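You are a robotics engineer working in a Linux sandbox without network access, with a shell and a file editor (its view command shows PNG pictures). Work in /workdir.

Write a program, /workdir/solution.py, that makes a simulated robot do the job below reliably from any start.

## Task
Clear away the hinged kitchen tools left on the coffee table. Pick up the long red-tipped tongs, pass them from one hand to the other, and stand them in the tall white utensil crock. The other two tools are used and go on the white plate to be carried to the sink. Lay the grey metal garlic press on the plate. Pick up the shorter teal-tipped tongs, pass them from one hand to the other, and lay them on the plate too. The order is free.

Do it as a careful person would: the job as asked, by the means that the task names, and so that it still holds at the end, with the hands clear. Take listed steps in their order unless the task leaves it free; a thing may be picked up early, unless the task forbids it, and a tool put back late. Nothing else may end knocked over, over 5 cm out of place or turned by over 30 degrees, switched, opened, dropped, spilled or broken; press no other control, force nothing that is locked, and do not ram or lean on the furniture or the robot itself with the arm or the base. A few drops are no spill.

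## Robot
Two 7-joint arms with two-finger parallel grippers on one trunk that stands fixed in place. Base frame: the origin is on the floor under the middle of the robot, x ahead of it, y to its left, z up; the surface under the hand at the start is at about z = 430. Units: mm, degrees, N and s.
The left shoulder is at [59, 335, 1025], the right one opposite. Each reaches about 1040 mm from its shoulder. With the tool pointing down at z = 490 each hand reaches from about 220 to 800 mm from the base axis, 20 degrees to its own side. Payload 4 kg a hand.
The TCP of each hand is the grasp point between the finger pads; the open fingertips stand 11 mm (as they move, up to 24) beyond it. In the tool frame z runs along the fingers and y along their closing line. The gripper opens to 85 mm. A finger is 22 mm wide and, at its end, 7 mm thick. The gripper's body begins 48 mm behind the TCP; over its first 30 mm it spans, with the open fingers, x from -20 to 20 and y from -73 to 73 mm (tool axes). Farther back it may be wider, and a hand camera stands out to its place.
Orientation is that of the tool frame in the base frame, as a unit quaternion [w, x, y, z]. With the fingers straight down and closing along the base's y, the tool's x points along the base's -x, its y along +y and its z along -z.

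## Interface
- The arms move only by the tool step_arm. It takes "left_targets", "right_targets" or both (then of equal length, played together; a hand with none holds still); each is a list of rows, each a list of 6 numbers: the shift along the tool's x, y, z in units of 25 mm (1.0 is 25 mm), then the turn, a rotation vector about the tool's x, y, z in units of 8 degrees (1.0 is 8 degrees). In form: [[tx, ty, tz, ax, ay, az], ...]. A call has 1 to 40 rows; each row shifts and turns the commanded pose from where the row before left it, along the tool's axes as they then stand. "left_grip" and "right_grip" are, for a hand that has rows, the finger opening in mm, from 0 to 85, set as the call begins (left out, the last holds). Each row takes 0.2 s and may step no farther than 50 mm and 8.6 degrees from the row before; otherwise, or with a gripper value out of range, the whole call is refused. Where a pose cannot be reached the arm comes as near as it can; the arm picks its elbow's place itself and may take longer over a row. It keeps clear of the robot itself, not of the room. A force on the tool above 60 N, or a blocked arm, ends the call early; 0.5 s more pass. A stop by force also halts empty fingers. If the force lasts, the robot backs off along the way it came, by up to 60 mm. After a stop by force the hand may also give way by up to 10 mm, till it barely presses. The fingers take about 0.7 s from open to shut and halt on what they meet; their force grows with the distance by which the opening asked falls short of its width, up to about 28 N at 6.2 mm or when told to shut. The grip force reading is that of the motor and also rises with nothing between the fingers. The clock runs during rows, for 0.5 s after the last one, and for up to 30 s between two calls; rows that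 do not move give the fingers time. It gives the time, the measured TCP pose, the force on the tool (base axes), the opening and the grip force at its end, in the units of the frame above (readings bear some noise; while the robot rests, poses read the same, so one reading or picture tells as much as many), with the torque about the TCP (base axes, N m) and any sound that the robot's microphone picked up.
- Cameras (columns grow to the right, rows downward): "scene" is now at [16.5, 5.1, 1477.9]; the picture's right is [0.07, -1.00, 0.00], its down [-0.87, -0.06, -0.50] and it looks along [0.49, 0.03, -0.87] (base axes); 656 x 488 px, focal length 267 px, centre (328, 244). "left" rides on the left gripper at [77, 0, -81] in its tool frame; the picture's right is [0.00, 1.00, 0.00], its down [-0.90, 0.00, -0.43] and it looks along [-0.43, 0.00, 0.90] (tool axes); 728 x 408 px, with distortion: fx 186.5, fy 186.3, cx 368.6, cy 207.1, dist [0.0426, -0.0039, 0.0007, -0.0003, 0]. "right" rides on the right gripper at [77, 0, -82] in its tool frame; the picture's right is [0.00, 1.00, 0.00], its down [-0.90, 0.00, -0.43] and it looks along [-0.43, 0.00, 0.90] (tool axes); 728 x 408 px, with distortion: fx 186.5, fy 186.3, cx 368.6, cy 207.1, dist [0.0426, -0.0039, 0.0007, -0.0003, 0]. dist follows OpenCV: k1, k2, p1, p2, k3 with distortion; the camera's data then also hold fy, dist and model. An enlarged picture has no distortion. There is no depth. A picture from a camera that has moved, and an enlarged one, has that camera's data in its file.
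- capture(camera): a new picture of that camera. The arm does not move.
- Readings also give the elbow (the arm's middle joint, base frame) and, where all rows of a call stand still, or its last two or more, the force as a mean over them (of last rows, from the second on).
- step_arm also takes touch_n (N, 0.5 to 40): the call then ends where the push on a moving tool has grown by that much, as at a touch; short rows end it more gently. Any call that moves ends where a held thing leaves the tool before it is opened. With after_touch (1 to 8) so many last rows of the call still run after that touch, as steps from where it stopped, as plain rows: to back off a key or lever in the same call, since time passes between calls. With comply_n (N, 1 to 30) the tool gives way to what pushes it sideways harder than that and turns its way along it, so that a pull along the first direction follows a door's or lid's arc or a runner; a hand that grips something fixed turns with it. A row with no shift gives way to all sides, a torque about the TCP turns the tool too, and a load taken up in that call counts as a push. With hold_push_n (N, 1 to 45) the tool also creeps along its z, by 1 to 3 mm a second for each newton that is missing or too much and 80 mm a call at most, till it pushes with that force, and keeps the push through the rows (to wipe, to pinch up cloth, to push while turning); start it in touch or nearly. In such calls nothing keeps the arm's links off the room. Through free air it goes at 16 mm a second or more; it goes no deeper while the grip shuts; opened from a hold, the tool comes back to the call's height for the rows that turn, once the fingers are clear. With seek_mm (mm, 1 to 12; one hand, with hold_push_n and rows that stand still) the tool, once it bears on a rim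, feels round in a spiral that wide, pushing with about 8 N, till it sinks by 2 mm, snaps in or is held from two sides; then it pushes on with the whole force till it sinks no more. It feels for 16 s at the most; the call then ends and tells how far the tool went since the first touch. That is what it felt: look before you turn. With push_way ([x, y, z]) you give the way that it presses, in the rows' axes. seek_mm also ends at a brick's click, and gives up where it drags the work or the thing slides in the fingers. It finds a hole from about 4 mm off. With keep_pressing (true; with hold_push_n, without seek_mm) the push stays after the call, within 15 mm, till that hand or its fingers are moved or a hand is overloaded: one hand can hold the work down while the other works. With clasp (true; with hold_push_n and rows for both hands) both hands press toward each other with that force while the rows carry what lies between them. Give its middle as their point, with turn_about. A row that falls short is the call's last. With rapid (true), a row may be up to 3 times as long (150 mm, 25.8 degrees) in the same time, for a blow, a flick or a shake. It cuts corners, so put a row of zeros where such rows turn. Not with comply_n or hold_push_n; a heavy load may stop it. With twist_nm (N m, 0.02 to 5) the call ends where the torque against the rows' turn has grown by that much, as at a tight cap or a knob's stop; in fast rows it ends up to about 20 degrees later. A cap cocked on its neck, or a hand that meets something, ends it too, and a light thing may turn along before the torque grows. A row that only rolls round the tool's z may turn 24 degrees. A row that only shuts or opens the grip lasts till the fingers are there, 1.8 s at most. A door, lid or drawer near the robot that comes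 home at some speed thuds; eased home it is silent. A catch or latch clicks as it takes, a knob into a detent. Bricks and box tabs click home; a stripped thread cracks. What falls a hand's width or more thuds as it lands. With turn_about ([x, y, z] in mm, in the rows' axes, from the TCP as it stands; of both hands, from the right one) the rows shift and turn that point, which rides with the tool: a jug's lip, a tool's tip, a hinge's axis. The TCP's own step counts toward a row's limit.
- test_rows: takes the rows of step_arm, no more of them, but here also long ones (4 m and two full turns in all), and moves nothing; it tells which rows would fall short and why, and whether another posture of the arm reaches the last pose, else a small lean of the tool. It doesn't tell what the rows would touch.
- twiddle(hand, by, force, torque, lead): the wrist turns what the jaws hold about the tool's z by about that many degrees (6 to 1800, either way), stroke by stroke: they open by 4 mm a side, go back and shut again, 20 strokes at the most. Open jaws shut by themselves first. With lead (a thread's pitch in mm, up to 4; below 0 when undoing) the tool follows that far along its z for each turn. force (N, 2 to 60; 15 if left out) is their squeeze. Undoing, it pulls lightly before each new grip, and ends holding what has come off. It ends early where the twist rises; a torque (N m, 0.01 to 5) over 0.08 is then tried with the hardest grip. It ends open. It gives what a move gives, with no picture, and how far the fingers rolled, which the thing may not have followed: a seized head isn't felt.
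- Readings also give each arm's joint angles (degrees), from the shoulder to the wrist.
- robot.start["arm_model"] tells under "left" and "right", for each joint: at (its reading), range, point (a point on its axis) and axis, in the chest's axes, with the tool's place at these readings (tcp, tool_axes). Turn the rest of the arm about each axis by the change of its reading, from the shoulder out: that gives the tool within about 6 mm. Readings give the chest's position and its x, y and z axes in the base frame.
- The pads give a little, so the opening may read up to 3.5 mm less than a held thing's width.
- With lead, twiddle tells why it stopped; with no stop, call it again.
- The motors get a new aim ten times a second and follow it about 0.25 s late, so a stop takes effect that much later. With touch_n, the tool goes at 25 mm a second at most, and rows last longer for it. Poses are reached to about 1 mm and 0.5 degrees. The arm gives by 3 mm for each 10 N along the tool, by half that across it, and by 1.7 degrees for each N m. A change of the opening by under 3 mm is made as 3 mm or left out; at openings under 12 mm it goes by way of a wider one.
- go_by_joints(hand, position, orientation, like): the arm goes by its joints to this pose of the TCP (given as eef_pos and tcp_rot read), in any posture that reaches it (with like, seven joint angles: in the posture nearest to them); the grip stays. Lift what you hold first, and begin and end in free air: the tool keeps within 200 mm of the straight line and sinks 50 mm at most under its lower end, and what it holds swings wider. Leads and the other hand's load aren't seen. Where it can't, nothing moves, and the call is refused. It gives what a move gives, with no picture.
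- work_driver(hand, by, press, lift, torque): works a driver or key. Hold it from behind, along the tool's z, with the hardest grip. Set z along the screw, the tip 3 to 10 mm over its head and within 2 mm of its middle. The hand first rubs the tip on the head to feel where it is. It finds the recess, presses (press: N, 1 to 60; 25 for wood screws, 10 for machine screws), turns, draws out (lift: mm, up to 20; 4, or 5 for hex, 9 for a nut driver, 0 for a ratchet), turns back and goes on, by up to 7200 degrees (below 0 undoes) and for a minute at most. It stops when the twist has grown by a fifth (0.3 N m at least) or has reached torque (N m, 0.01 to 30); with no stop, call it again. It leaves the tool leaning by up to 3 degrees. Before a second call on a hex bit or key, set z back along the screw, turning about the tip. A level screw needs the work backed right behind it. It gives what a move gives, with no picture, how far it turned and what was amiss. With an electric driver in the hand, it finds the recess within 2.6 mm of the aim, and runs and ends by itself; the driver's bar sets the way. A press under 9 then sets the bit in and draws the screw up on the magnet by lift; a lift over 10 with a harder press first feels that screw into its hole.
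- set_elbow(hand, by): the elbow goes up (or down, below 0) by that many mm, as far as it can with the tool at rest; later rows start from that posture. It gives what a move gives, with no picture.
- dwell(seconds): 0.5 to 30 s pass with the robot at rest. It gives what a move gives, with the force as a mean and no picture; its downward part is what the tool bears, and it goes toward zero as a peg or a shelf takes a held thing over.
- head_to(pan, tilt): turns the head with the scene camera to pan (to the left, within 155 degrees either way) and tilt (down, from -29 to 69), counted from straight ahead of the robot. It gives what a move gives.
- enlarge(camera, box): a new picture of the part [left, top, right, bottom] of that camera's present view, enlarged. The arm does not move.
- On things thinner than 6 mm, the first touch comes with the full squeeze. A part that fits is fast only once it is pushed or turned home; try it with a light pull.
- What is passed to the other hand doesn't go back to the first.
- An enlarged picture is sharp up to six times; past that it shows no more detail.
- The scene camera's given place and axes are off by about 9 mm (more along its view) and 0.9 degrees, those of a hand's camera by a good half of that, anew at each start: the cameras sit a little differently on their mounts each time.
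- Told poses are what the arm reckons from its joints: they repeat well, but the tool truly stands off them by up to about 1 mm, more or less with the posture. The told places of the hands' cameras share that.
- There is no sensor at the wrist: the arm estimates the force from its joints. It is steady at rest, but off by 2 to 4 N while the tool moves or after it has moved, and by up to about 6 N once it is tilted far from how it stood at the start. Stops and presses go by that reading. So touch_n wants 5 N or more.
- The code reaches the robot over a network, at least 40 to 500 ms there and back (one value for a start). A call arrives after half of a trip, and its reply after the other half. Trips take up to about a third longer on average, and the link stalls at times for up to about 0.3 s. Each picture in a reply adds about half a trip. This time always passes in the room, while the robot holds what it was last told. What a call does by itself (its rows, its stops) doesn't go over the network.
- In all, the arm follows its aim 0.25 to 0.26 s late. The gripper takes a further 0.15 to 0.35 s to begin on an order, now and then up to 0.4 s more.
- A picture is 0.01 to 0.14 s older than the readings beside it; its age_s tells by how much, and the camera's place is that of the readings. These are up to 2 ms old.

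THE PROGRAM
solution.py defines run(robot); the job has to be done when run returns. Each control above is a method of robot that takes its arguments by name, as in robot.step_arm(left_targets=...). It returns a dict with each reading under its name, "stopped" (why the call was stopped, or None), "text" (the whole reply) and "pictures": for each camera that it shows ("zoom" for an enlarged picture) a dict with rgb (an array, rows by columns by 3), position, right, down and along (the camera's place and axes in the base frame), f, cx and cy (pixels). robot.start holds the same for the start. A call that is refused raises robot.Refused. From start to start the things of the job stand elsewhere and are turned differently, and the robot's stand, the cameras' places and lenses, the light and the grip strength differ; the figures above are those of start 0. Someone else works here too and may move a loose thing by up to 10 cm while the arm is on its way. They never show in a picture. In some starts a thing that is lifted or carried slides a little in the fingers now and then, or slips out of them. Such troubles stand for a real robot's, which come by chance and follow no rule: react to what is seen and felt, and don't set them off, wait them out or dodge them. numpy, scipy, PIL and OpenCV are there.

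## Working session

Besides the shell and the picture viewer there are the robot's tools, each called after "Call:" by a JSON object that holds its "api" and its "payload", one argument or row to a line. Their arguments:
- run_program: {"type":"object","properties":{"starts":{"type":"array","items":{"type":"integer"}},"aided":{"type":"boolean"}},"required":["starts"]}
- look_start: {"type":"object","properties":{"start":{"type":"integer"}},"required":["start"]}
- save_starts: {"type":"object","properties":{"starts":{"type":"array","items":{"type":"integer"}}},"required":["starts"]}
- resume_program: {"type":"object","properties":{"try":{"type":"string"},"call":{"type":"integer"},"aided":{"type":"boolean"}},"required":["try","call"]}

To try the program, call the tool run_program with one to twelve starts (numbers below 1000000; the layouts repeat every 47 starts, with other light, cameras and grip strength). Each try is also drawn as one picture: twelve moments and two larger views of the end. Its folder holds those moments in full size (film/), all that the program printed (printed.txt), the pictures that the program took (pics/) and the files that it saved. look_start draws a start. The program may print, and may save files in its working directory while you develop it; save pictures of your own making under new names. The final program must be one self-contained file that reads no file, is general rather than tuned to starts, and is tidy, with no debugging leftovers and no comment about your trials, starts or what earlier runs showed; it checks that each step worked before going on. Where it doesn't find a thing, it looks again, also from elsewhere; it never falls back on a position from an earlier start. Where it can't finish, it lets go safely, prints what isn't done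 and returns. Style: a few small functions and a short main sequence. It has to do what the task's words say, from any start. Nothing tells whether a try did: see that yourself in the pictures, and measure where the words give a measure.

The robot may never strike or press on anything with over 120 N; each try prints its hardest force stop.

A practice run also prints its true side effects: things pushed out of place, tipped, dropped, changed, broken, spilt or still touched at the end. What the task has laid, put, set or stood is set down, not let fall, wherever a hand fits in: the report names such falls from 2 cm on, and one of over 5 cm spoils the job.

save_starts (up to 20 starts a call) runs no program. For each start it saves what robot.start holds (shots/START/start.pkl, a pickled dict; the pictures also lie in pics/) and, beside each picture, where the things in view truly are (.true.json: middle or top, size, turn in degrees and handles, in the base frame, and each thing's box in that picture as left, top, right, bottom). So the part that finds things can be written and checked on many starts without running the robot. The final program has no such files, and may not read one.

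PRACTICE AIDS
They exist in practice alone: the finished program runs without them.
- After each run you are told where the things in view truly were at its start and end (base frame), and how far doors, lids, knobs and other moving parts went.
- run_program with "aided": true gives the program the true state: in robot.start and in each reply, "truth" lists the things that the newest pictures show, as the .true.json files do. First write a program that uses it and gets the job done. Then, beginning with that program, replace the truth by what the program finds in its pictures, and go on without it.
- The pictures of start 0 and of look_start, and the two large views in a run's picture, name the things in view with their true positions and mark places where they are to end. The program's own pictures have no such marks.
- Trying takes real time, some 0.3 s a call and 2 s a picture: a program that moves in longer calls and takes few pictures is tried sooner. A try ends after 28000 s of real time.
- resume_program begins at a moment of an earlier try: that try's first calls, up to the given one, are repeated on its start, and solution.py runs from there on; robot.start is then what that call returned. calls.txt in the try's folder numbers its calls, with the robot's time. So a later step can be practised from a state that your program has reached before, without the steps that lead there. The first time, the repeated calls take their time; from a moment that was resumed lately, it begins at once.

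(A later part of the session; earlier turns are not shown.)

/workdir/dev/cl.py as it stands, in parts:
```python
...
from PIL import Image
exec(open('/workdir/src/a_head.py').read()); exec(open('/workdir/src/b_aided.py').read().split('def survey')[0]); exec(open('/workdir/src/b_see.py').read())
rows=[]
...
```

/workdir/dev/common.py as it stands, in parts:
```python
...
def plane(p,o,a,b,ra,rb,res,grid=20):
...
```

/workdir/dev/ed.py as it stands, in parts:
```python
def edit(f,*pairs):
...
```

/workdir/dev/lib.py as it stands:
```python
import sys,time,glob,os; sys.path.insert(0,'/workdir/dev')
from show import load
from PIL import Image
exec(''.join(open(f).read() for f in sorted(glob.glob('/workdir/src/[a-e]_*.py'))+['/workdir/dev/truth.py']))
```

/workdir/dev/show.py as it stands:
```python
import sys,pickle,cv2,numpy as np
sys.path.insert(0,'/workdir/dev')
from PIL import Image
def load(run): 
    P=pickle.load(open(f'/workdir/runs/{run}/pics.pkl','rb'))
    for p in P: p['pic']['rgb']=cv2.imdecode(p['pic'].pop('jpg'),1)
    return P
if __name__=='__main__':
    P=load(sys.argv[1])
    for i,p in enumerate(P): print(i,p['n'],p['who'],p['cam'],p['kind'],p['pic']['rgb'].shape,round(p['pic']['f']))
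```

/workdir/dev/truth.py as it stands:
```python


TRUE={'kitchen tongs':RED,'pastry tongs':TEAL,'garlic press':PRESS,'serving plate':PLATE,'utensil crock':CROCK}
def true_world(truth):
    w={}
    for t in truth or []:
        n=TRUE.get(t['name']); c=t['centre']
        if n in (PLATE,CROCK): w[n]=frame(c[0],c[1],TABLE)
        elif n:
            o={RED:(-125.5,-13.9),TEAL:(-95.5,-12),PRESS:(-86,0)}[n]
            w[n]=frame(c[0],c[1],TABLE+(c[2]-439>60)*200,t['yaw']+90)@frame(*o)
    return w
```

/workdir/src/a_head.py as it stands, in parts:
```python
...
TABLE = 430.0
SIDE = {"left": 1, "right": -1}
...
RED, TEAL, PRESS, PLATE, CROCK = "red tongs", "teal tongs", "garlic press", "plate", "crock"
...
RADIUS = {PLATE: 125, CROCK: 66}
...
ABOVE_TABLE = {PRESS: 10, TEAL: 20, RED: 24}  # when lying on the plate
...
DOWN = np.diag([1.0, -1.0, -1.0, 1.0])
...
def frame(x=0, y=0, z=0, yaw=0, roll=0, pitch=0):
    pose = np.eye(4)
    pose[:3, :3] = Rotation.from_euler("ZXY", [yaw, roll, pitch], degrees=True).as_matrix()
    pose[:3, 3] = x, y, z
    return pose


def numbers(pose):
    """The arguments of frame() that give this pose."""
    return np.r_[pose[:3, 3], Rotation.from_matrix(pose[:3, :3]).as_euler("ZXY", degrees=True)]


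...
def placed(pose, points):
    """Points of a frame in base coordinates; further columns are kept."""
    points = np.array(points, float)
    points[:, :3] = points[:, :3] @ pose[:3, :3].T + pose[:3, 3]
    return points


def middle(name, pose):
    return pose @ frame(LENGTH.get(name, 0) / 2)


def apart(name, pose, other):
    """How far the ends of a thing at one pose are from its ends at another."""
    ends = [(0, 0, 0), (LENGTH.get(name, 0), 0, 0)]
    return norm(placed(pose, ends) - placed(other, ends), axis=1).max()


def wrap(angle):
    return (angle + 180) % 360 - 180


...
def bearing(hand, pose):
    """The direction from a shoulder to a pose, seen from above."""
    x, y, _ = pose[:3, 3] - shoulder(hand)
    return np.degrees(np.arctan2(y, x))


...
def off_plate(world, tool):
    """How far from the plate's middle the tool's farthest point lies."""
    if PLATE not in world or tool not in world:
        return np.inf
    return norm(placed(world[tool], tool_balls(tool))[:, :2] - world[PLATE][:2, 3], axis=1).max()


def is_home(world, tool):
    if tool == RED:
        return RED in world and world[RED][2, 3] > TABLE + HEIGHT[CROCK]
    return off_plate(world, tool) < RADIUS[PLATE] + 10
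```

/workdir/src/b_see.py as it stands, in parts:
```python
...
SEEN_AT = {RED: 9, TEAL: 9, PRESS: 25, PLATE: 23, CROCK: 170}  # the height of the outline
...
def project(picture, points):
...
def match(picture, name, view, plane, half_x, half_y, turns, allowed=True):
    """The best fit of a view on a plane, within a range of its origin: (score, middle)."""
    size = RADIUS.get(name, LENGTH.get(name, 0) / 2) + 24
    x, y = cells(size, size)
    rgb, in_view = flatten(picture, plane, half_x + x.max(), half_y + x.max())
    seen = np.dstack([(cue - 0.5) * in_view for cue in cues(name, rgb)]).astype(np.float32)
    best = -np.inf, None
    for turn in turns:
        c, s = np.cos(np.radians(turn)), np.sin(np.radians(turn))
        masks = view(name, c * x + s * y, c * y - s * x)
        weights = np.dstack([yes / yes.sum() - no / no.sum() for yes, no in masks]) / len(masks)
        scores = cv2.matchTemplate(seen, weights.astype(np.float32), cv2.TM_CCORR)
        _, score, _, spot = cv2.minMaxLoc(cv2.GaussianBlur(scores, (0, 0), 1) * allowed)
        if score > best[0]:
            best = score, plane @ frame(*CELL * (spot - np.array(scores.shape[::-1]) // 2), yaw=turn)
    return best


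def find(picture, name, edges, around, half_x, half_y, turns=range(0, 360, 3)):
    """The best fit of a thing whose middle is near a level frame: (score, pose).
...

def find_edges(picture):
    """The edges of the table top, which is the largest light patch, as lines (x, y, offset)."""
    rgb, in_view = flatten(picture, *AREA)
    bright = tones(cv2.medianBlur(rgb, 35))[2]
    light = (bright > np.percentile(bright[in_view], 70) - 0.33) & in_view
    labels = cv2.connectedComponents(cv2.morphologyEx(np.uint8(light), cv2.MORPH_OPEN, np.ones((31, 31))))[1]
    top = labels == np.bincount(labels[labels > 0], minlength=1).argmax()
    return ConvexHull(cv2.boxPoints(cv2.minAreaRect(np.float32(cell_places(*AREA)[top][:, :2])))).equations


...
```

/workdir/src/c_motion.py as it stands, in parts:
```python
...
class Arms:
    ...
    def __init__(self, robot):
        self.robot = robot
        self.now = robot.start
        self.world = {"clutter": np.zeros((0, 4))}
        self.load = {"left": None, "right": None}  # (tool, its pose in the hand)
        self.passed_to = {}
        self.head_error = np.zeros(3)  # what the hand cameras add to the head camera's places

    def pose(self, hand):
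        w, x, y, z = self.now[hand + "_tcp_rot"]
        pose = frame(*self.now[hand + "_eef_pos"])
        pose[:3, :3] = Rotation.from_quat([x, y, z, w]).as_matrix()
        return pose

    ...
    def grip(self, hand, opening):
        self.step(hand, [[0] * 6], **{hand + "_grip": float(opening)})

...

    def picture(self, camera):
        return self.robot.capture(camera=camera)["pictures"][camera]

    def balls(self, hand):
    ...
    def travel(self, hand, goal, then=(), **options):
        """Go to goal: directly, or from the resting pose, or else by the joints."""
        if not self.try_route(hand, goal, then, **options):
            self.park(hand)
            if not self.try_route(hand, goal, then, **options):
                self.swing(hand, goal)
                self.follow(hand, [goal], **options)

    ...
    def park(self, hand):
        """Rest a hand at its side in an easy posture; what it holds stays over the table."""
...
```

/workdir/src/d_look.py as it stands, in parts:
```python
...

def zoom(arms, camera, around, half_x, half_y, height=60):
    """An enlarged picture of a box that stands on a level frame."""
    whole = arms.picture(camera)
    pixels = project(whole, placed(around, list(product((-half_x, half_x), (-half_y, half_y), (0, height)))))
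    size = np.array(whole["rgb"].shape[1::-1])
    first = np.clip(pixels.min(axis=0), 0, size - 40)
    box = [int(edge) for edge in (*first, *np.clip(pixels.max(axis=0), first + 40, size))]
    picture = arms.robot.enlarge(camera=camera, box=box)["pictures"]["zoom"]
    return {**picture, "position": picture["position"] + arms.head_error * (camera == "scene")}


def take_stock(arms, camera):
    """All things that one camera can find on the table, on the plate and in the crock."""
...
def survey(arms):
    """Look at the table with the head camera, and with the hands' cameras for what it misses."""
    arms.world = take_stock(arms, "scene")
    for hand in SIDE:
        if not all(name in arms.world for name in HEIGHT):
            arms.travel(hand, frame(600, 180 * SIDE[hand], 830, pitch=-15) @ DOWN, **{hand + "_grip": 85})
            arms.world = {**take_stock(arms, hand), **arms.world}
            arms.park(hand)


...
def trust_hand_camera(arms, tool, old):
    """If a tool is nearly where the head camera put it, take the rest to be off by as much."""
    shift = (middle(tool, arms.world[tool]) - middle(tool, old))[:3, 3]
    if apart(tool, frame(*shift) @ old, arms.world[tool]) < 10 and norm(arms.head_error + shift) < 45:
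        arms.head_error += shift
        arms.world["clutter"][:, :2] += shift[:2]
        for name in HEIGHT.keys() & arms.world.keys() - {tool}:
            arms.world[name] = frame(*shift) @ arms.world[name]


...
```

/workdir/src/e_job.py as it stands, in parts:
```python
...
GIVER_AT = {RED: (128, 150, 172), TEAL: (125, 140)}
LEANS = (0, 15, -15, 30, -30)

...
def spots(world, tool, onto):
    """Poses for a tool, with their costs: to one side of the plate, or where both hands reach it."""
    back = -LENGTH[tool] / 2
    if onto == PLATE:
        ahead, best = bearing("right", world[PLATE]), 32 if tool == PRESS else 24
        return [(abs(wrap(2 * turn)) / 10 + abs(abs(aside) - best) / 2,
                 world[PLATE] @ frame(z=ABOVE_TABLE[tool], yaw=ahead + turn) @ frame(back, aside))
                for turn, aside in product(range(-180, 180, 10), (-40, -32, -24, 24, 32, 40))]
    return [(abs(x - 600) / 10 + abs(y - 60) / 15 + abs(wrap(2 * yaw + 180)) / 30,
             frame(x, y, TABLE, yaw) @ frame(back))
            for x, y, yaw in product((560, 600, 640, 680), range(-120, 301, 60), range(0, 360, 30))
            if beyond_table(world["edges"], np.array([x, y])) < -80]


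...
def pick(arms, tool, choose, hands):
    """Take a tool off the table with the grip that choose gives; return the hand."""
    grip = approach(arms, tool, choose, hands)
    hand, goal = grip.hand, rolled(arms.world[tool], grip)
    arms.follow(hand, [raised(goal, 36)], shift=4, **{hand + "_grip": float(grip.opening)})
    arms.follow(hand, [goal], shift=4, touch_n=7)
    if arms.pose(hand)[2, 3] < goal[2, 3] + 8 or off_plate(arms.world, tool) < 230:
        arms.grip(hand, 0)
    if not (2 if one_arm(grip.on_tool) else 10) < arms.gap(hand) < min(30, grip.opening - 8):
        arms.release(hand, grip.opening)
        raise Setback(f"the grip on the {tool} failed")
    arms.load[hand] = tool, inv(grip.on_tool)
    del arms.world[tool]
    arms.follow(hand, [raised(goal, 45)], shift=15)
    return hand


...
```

View /workdir/dev/m.png

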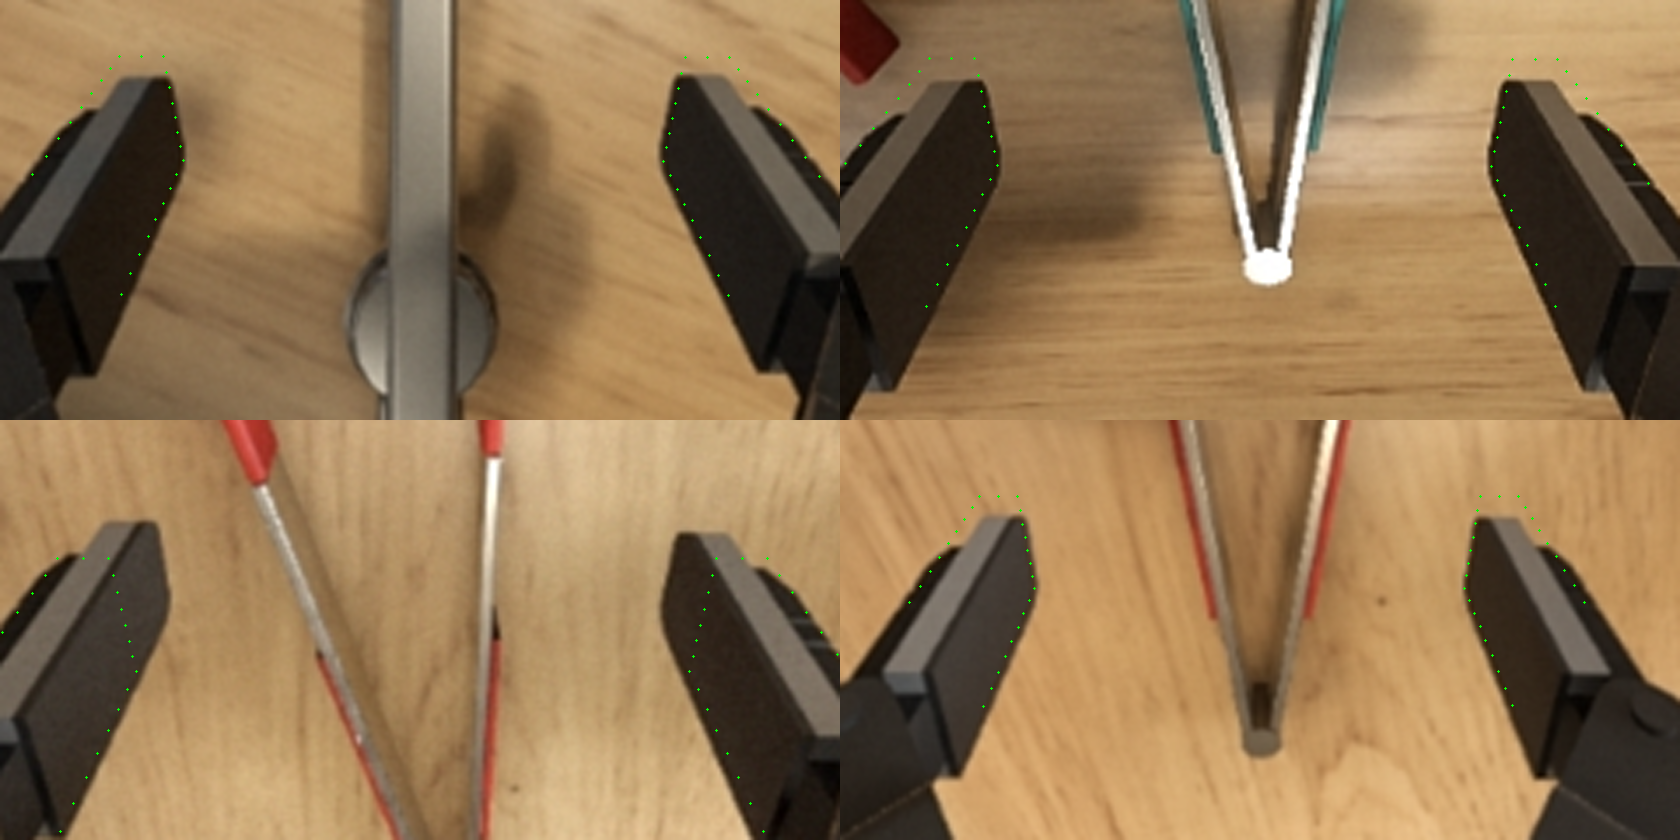

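```bash
cd /workdir && cat > dev/cal.py <<'P'
exec(open('/workdir/dev/lib.py').read())
import pickle
PAR=np.array([-9.5,9,11,48.5,-10.5,10.])
def finger_outline(out,par=None):
    far,near,tip,outer,far2,ztop=PAR if par is None else par
    c=np.array([(far2-out,42.5-out,-18),(far-out,42.5-out,tip+out),(near+out,42.5-out,ztop+out),(near+out,outer+out,ztop+out),(11+out,outer+out,3)])
    edge=np.vstack([np.linspace(a,b,n) for a,b,n in zip(c,c[1:],(8,8,8,3))])
    return np.vstack([edge,edge*(1,-1,1)])
def lightness(picture):
    red=np.log(picture['rgb'][...,0].astype(np.float32)+12)
    return np.clip((red-np.percentile(red,80)+0.9)/0.5,0,1)
def score(picture,light,hand,errors,out,par=None):
    sc=0
    for side in(1,-1):
        pts=placed(hand,finger_outline(side*out,par))-(errors@hand[:3,:3].T)[:,None]
        sc=sc+side*cv2.remap(light,project(picture,pts).astype(np.float32),None,cv2.INTER_LINEAR,borderMode=cv2.BORDER_REPLICATE).mean(axis=1)
    return sc
def mount_error(picture,hand,par=None,error=None):
    light=lightness(picture)
    for step,reach in((3,13),(1,4),(.4,3))[(error is not None):]:
        if error is None: error=np.zeros(3)
        errors=error+step*np.array(list(product(range(-reach,reach+1),repeat=3)))
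        sc=score(picture,light,hand,errors,max(step*.7,.6),par)
        error=errors[sc.argmax()]
    return sc.max(),error
def hp(state,h):
    w,x,y,z=state[h+'_tcp_rot']; T=frame(*state[h+'_eef_pos']); T[:3,:3]=Rotation.from_quat([x,y,z,w]).as_matrix(); return T
if __name__=='__main__':
  G={}
  for d in sorted(glob.glob('runs/01[12]_*')):
    run=os.path.basename(d)
    for p in load(run):
        if p['who'].startswith('approach') and p['state'][p['cam']+'_finger_gap']>84 and len(G.setdefault((run,p['cam']),[]))<6:
            T=hp(p['state'],p['cam']); G[run,p['cam']].append((*mount_error(p['pic'],T),p['pic'],T))
  B={k:max(v,key=lambda g:g[0]) for k,v in G.items()}
  for k,v in G.items(): print(*k,*['%.2f %s'%(s,e.round(1)) for s,e,_,_ in v if s>.55])
  pickle.dump(B,open('dev/cal.pkl','wb'))
  # plate-derived errors
  for s in pickle.load(open('dev/round.pkl','rb')):
    if s[0]!='plate' or (s[1],s[7]) not in B or B[s[1],s[7]][0]<.6: continue
    T=hp(s[6],s[7]); e=B[s[1],s[7]][1]; res=[]
    for k in np.arange(-12,13,1.5):
        pic={**s[3],'position':np.array(s[3]['position'])+T[:3,:3]@e+k*np.array(s[3]['along'])}
        sc,X=find(pic,PLATE,None,s[4],30,30); res.append((sc,k,X[:3,3]-s[4][:3,3]))
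    sc,k,d=max(res,key=lambda r:r[0]); print(s[1],s[2],s[7],'%.2f'%sc,k,'residual in tool',(T[:3,:3].T@(k*np.array(s[3]['along'])-d)).round(1))
P
python3 dev/cal.py
```

```text
011_start21 right 0.65 [-2.4 -1.6  0.4] 0.85 [-3.  -1.6  0.6]
011_start21 left 0.72 [-0.4 -0.6 -3.4] 0.68 [-1.  -0.4 -3.6]
011_start25 right 0.78 [-2.4  0.4  1.4] 0.81 [-2.   0.6  0.4] 0.81 [-2.   0.4  1.4] 0.83 [-1.6  0.4  1. ]
011_start25 left 0.76 [-4.4 -4.   4. ] 0.75 [-4.8 -4.   3.8] 0.76 [-4.8 -3.6  4.2] 0.75 [-5.  -3.6  3.6] 0.63 [-3.  -3.   3.6] 0.74 [-4.  -3.4  4.6]
011_start3 right 0.67 [-2.4 -1.  -1. ] 0.66 [-1.6 -1.4 -2. ]
011_start3 left 0.73 [ 6.   1.6 -8. ] 0.79 [ 5.6  2.4 -7.2]
011_start32 right 0.55 [-2.4  1.  -2.6] 0.63 [-2.  1. -3.] 0.60 [-1.4  1.  -3.6] 0.56 [-2.   1.  -2.6] 0.62 [-2.   1.  -2.4]
011_start32 left 0.75 [ 0.6 -4.6 -7. ] 0.83 [ 0.6 -5.  -7. ] 0.65 [ 0.6 -4.6 -7. ] 0.86 [ 0.6 -4.6 -6.6] 0.76 [ 1.  -4.4 -8. ] 0.87 [ 1.  -4.6 -7.4]
012_start0 right 0.72 [ 5.   0.  -8.6] 0.74 [ 5.   0.  -8.4]
012_start0 left 0.56 [-3.4  1.4  3.4] 0.76 [-3.8  1.6  3.4] 0.67 [-3.6  1.   4.6] 0.76 [-3.4  0.6  4.4] 0.81 [-3.   2.4  3.6] 0.86 [-2.8  3.   3.4]
012_start1 right 0.57 [-3.  -2.6  0.6]
012_start1 left 0.62 [ 1.2 -1.   5.4] 0.81 [ 0.6 -1.6  4. ] 0.73 [ 1.  -1.6  4.6] 0.81 [ 1. -2.  4.]
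012_start15 left 0.74 [ 8.   3.4 -7.6] 0.74 [ 8.4  3.4 -8. ] 0.70 [ 8.2  3.6 -8.6] 0.78 [ 8.6  3.6 -9. ] 0.57 [ 8.4  3.6 -9. ]
012_start15 right 0.84 [ 12.   -4.6 -13.6] 0.88 [ 12.4  -4.6 -13.4]
012_start21 right 0.58 [-1.8 -2.   0.4] 0.86 [-2.  -1.4  0.4] 0.81 [-2.2 -1.   0.6] 0.87 [-2.4 -1.6  1. ]
012_start21 left 0.80 [-1.  -1.  -3.6] 0.74 [-1.  -1.  -4.4] 0.71 [-0.4 -1.6 -3.6] 0.85 [-0.4 -0.6 -4. ] 0.85 [ 0.  0. -4.]
012_start4 right 0.68 [-7.   0.4  4.6] 0.69 [-6.8  0.   4.8]
012_start4 left 0.58 [1.4 0.  7.2] 0.71 [ 1.  -0.4  6.8] 0.65 [-1.   0.4  6.4] 0.66 [0.  0.4 7. ] 0.70 [-1.4  0.6  5.6]
012_start5 right 0.71 [ 2.   0.4 -3.6] 0.71 [ 2.6  0.  -4. ] 0.71 [ 3.  -0.4 -2.6] 0.68 [ 3.  -0.4 -3.4] 0.63 [ 2.2  1.6 -5. ] 0.63 [ 3.  -0.4 -4. ]
012_start5 left 0.86 [ 9.   1.4 -7.4] 0.90 [ 8.  2. -7.] 0.73 [10.   2.  -7.4] 0.76 [10.   1.4 -7. ]
012_start7 right 0.82 [ 8.4 -3.  -9.8] 0.74 [  7.6  -2.6 -10.2] 0.82 [ 8.4 -2.4 -9. ] 0.62 [ 8.4 -2.4 -8.8] 0.64 [ 8.6 -3.  -9.6]
012_start7 left 0.85 [ 0.  -3.4  5.4] 0.83 [ 0.  -2.6  5.2] 0.72 [ 1.  -1.   4.6] 0.65 [ 0.6 -0.6  4.4] 0.92 [-0.4 -2.6  5. ] 0.91 [ 0.6 -2.4  4.4]
012_start8 right 0.71 [2.4 2.6 2.6]
012_start8 left 0.84 [ 3.2 -2.4  0.8] 0.84 [ 3.  -2.4  1. ]
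011_start21 22 right 0.61 -4.5 residual in tool [-0.2  1.8 -4.6]
011_start21 95 right 0.67 -3.0 residual in tool [ 1.1  2.  -2.8]
011_start25 41 left 0.55 -1.5 residual in tool [ 0.1 -1.9 -1.5]
011_start25 64 left 0.54 -1.5 residual in tool [-2.4 -3.2 -2.2]
011_start25 104 right 0.67 -4.5 residual in tool [ 2.2  2.  -3.9]
011_start25 215 right 0.60 -3.0 residual in tool [ 1.5  2.  -2.6]
011_start3 22 right 0.50 -4.5 residual in tool [ 0.  -0.2 -4.6]
011_start3 61 right 0.62 -3.0 residual in tool [ 1.3  0.  -2.7]
011_start32 39 right 0.57 -3.0 residual in tool [ 3.3  0.1 -2.7]
011_start32 78 right 0.55 -4.5 residual in tool [ 1.9  0.  -4.1]
012_start0 22 right 0.56 -4.5 residual in tool [ 1.7  2.  -4.1]
012_start15 43 left 0.61 -4.5 residual in tool [ 1.9  0.  -4.1]
012_start15 67 left 0.68 -7.5 residual in tool [ 0.3 -3.3 -6. ]
012_start15 108 right 0.72 -6.0 residual in tool [ 6.  -1.3 -2.8]
012_start15 134 right 0.63 -4.5 residual in tool [ 4.3 -1.6 -4.1]
012_start15 158 right 0.63 -4.5 residual in tool [ 4.3 -1.6 -4.1]
012_start15 161 right 0.62 -6.0 residual in tool [ 4.6  0.3 -5.4]
012_start15 312 right 0.64 -4.5 residual in tool [ 4.3 -1.6 -4.1]
012_start15 336 right 0.63 -4.5 residual in tool [ 4.3 -1.6 -4.1]
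012_start15 339 right 0.63 -4.5 residual in tool [ 4.2 -1.7 -4.1]
012_start15 442 right 0.62 -4.5 residual in tool [ 4.3 -1.6 -4.1]
012_start15 487 right 0.64 -4.5 residual in tool [ 4.3 -1.6 -4.1]
012_start21 42 right 0.56 -3.0 residual in tool [ 1.3  0.  -2.7]
012_start21 116 right 0.64 -4.5 residual in tool [-1.3  0.3 -6.3]
012_start4 23 right 0.50 -6.0 residual in tool [-0.9 -0.5 -7.4]
012_start4 64 right 0.69 -3.0 residual in tool [ 1.3  0.  -2.7]
012_start5 23 right 0.53 -4.5 residual in tool [ 0.2 -0.3 -5. ]
012_start5 50 right 0.51 -4.5 residual in tool [-1.5 -0.5 -6. ]
012_start5 93 right 0.70 -3.0 residual in tool [ 1.3  0.  -2.7]
012_start5 117 right 0.54 -6.0 residual in tool [ 0.7  1.7 -6.5]
012_start7 22 right 0.56 -6.0 residual in tool [ 0.7 -0.3 -6. ]
012_start7 84 right 0.71 -4.5 residual in tool [-0.1  1.3 -5.5]
012_start7 111 right 0.63 -6.0 residual in tool [-0.4  3.2 -6.2]
012_start8 22 right 0.59 -4.5 residual in tool [-0.  -0.5 -4.1]
012_start8 63 right 0.66 -4.5 residual in tool [ 0.3 -0.5 -5.2]
```

```bash
cd /workdir && cat > dev/cal2.py <<'P'
import sys; sys.path.insert(0,'dev')
from cal import *
B=pickle.load(open('dev/cal.pkl','rb')); seen=set()
for s in pickle.load(open('dev/round.pkl','rb')):
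    if s[0]!='crock' or s[1] in seen: continue
    seen.add(s[1]); T=hp(s[6],s[7]); e=B[s[1],s[7]][1]; res=[]
    for k in np.arange(-30,13,2):
        pic={**s[3],'position':np.array(s[3]['position'])+T[:3,:3]@e+k*np.array(s[3]['along'])}
        sc,X=find(pic,CROCK,None,s[4],30,30); res.append((sc,k,X[:3,3]-s[4][:3,3]))
    sc,k,d=max(res,key=lambda r:r[0]); print('crock',s[1],'%.2f'%sc,k,d.round(),'at0 %.2f'%res[15][0],res[15][2].round())
E={}
for d in sorted(glob.glob('runs/012_*')):
    run=os.path.basename(d); P=load(run); n=0
    p=P[1]; w=true_world(p['truth']); out=[]
    for name in RADIUS:
        res=[]
        for k in range(-90,91,10):
            pic={**p['pic'],'position':np.array(p['pic']['position'])+k*np.array(p['pic']['along'])}
            sc,X=find(pic,name,None,w[name],80,80); res.append((sc,k,(X[:2,3]-w[name][:2,3]).round()))
        b=max(res,key=lambda r:r[0]); out+=[name,'%.2f'%res[9][0],res[9][2],'-> %.2f'%b[0],b[1],b[2]]
    print(run,*out)
    for p in P:
        if p['who'].startswith('approach') and p.get('match') and n<8:
            name,_,plane,hx,hy,turns,allowed,(sc,X)=p['match'][0]; w=true_world(p['truth'])
            if name not in w or plane[2,3]>430+SEEN_AT[name]+3: continue
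            n+=1; T=hp(p['state'],p['cam'])
            for k in(None,0,-4):
                pic={**p['pic'],'position':np.array(p['pic']['position'])+(0 if k is None else T[:3,:3]@B[run,p['cam']][1]+k*np.array(p['pic']['along']))}
                sc,X=find(pic,name,np.array([[0,0,-1.]]),middle(name,w[name]),30,30,range(-6,7,1)); D=inv(middle(name,w[name]))@middle(name,X)
                E.setdefault((name,k),[]).append((sc,*numbers(D)[[0,1,3]]))
for k in sorted(E,key=lambda k:k[0]): v=np.array(E[k]); print(k,len(v),'mean',v.mean(0).round(2),'sd',v.std(0).round(2),'min score %.2f'%v[:,0].min())
P
python3 dev/cal2.py
```

```text
crock 012_start0 0.54 -6 [-2. -2.  0.] at0 0.51 [-2.  0.  0.]
crock 012_start1 0.57 -6 [4. 2. 0.] at0 0.54 [2. 2. 0.]
crock 012_start15 0.55 -10 [-4.  0.  0.] at0 0.52 [-6.  2.  0.]
crock 012_start21 0.54 -2 [-4.  0.  0.] at0 0.54 [-4.  0.  0.]
crock 012_start4 0.61 -6 [ 0. -4.  0.] at0 0.57 [ 0. -2.  0.]
crock 012_start5 0.54 -14 [-4.  2.  0.] at0 0.42 [-8.  4.  0.]
crock 012_start7 0.52 -6 [-2.  4.  0.] at0 0.45 [-2.  6.  0.]
crock 012_start8 0.53 -6 [4. 4. 0.] at0 0.47 [4. 6. 0.]
012_start0 plate 0.85 [ 20. -12.] -> 0.87 10 [ 22. -10.] crock 0.57 [20. -4.] -> 0.59 10 [18. -4.]
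012_start1 plate 0.87 [20. -4.] -> 0.91 10 [20. -2.] crock 0.62 [28. -2.] -> 0.64 20 [22. -4.]
012_start15 plate 0.86 [ -6. -12.] -> 0.90 -10 [ -6. -14.] crock 0.52 [-8. -8.] -> 0.60 -30 [  2. -14.]
012_start21 plate 0.80 [-20.   4.] -> 0.91 -20 [-18.   0.] crock 0.55 [-14.   0.] -> 0.61 -20 [-10.  -2.]
012_start4 plate 0.84 [  2. -12.] -> 0.84 10 [ 2. -8.] crock 0.59 [ 4. -8.] -> 0.60 -10 [ 6. -8.]
012_start5 plate 0.85 [-10.   0.] -> 0.87 -10 [-10.  -2.] crock 0.53 [-12.  -2.] -> 0.61 -20 [-6.  0.]
012_start7 plate 0.89 [-10.   8.] -> 0.91 -10 [-10.   6.] crock 0.65 [-12.   8.] -> 0.66 -10 [-10.   8.]
012_start8 plate 0.85 [4. 4.] -> 0.85 0 [4. 4.] crock 0.61 [10.  6.] -> 0.61 -10 [10.  6.]
('garlic press', None) 25 mean [ 0.85  1.36 -0.88  0.12] sd [0.06 4.86 3.63 0.59] min score 0.68
('garlic press', 0) 25 mean [ 0.87  1.68 -0.48  0.04] sd [0.05 1.76 2.28 0.2 ] min score 0.70
('garlic press', -4) 25 mean [ 0.88  1.36 -0.32  0.04] sd [0.05 2.31 1.67 0.2 ] min score 0.72
('red tongs', None) 7 mean [ 0.75 -2.57 -2.29 -0.29] sd [0.03 1.4  1.67 0.45] min score 0.70
('red tongs', 0) 7 mean [ 0.73  0.29 -1.14 -0.14] sd [0.04 0.7  0.99 0.35] min score 0.67
('red tongs', -4) 7 mean [ 0.74  0.29 -1.14 -0.14] sd [0.03 0.7  0.99 0.35] min score 0.69
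('teal tongs', None) 27 mean [ 0.67 -4.81 -0.37  0.22] sd [0.08 3.09 2.56 0.99] min score 0.48
('teal tongs', 0) 27 mean [ 0.69 -3.04 -0.52  0.37] sd [0.06 1.91 1.85 1.13] min score 0.48
('teal tongs', -4) 27 mean [ 0.72 -2.   -0.59  0.44] sd [0.06 1.72 1.79 1.13] min score 0.51
```

```bash
cd /workdir && cat dev/ed.py && python3 - <<'P'
import sys; sys.path.insert(0,'dev')
from ed import edit
edit('a_head.py',
('return off_plate(world, tool) < RADIUS[PLATE] + 10','return off_plate(world, tool) < RADIUS[PLATE] + 22'))
edit('b_see.py',
('''    for turn in turns:
        c, s = np.cos(np.radians(turn)), np.sin(np.radians(turn))
''','''    for turn, scale in product(turns, (0.96, 1, 1.04) if name in RADIUS else [1]):
        c, s = scale * np.cos(np.radians(turn)), scale * np.sin(np.radians(turn))
'''),
('''def find_edges(picture):''','''def finger_outline(out):
    """Points along the outline of the open fingertips as their own camera sees it, moved outward."""
    inner, outer = 43.5 - out, 49.5 + out
    corners = np.array([(-10.5 - out, inner, -18), (-9.5 - out, inner, 11 + out), (9 + out, inner, 10 + out),
                        (9 + out, outer, 10 + out), (11 + out, outer, 3)])
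    edge = np.vstack([np.linspace(*line) for line in zip(corners, corners[1:], (8, 8, 8, 3))])
    return np.vstack([edge, edge * (1, -1, 1)])


def find_mount(picture, hand_pose):
    """How far a hand camera is off its given place, from the dark fingertips over the light table."""
    red = np.log(picture["rgb"][..., 0].astype(np.float32) + 12)
    light = np.clip((red - np.percentile(red, 80) + 0.9) / 0.5, 0, 1)

    def lightness(errors, out):
        points = placed(hand_pose, finger_outline(out)) - (errors @ hand_pose[:3, :3].T)[:, None]
        return cv2.remap(light, project(picture, points).astype(np.float32), None, cv2.INTER_LINEAR).mean(axis=1)

    error = np.zeros(3)
    for step, reach, out in ((3, 11, 2.1), (1, 4, 0.7), (0.4, 3, 0.6)):
        errors = error + step * np.array(list(product(range(-reach, reach + 1), repeat=3)))
        scores = lightness(errors, out) - lightness(errors, -out)
        error = errors[scores.argmax()]
    return scores.max(), error


def find_edges(picture):'''))
edit('c_motion.py',
('''        self.head_error = np.zeros(3)  # what the hand cameras add to the head camera's places
''','''        self.camera_error = {}  # of a hand's camera in the tool frame, of the head's in the base frame
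'''),
('''    def picture(self, camera):
        return self.robot.capture(camera=camera)["pictures"][camera]
''','''    def picture(self, camera, box=None):
        """A camera's picture, or an enlarged part of it, with the camera's place put right."""
        reply = self.robot.enlarge(camera=camera, box=box) if box else self.robot.capture(camera=camera)
        picture = reply["pictures"]["zoom" if box else camera]
        axes = self.pose(camera)[:3, :3] if camera in SIDE else np.eye(3)
        return {**picture, "position": picture["position"] + axes @ self.camera_error.get(camera, np.zeros(3))}
'''))
edit('d_look.py',
('''def zoom(arms''','''def calibrate(arms, hand):
    """Learn where a hand's camera really sits."""
    arms.camera_error[hand] = np.zeros(3)
    for y in (50, -40, 140):
        arms.travel(hand, frame(450, y, 690) @ DOWN, **{hand + "_grip": 85})
        score, error = find_mount(arms.picture(hand), arms.pose(hand))
        if score > 0.55:
            arms.camera_error[hand] = error
            break
    arms.park(hand)


def zoom(arms'''),
('''    box = [int(edge) for edge in (*first, *np.clip(pixels.max(axis=0), first + 40, size))]
    picture = arms.robot.enlarge(camera=camera, box=box)["pictures"]["zoom"]
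    return {**picture, "position": picture["position"] + arms.head_error * (camera == "scene")}
''','''    return arms.picture(camera, [int(edge) for edge in (*first, *np.clip(pixels.max(axis=0), first + 40, size))])
'''),
('''    arms.world = take_stock(arms, "scene")
''','''    for hand in SIDE:
        if hand not in arms.camera_error:
            calibrate(arms, hand)
    arms.world = take_stock(arms, "scene")
'''),
('''    if apart(tool, frame(*shift) @ old, arms.world[tool]) < 10 and norm(arms.head_error + shift) < 45:
        arms.head_error += shift
''','''    error = arms.camera_error.get("scene", 0) + shift
    if apart(tool, frame(*shift) @ old, arms.world[tool]) < 10 and norm(error) < 45 and old[2, 3] < TABLE + 5:
        arms.camera_error["scene"] = error
'''))
edit('e_job.py',
('''        ahead, best = bearing("right", world[PLATE]), 32 if tool == PRESS else 24
        return [(abs(wrap(2 * turn)) / 10 + abs(abs(aside) - best) / 2,
                 world[PLATE] @ frame(z=ABOVE_TABLE[tool], yaw=ahead + turn) @ frame(back, aside))
                for turn, aside in product(range(-180, 180, 10), (-40, -32, -24, 24, 32, 40))]
''','''        ahead = bearing("right", world[PLATE])
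        return [(abs(wrap(2 * turn)) / 10 + abs(aside - ASIDE[tool][0]) / 2,
                 world[PLATE] @ frame(z=ABOVE_TABLE[tool], yaw=ahead + turn) @ frame(back, side * aside))
                for turn, side, aside in product(range(-180, 180, 10), (1, -1), ASIDE[tool])]
'''),
('''LEANS = (''','''ASIDE = {PRESS: (22, 30, 38), TEAL: (30, 38, 46, 54, 62)}  # from the plate's middle, best first
LEANS = ('''),
('< min(30, grip.opening - 8)','< min(34, grip.opening - 5)'))
P
cat >> dev/hooks.py <<'P'
_mount=find_mount
def find_mount(*a):
    r=_mount(*a); print('# MOUNT %.2f'%r[0],r[1].round(1)); return r
P
sh dev/build.sh; python3 -c "import ast;ast.parse(open('/workdir/solution.py').read())"; grep -n head_error solution.py
```

```text
def edit(f,*pairs):
    f='/workdir/src/'+f; s=open(f).read()
    for a,b in pairs:
        if isinstance(a,tuple):
            i=s.index(a[0]); j=s.index(a[1],i+1) if a[1] else len(s); s=s[:i]+b+s[j:]
        else:
            assert s.count(a)==1,(s.count(a),a); s=s.replace(a,b)
    open(f,'w').write(s)
```

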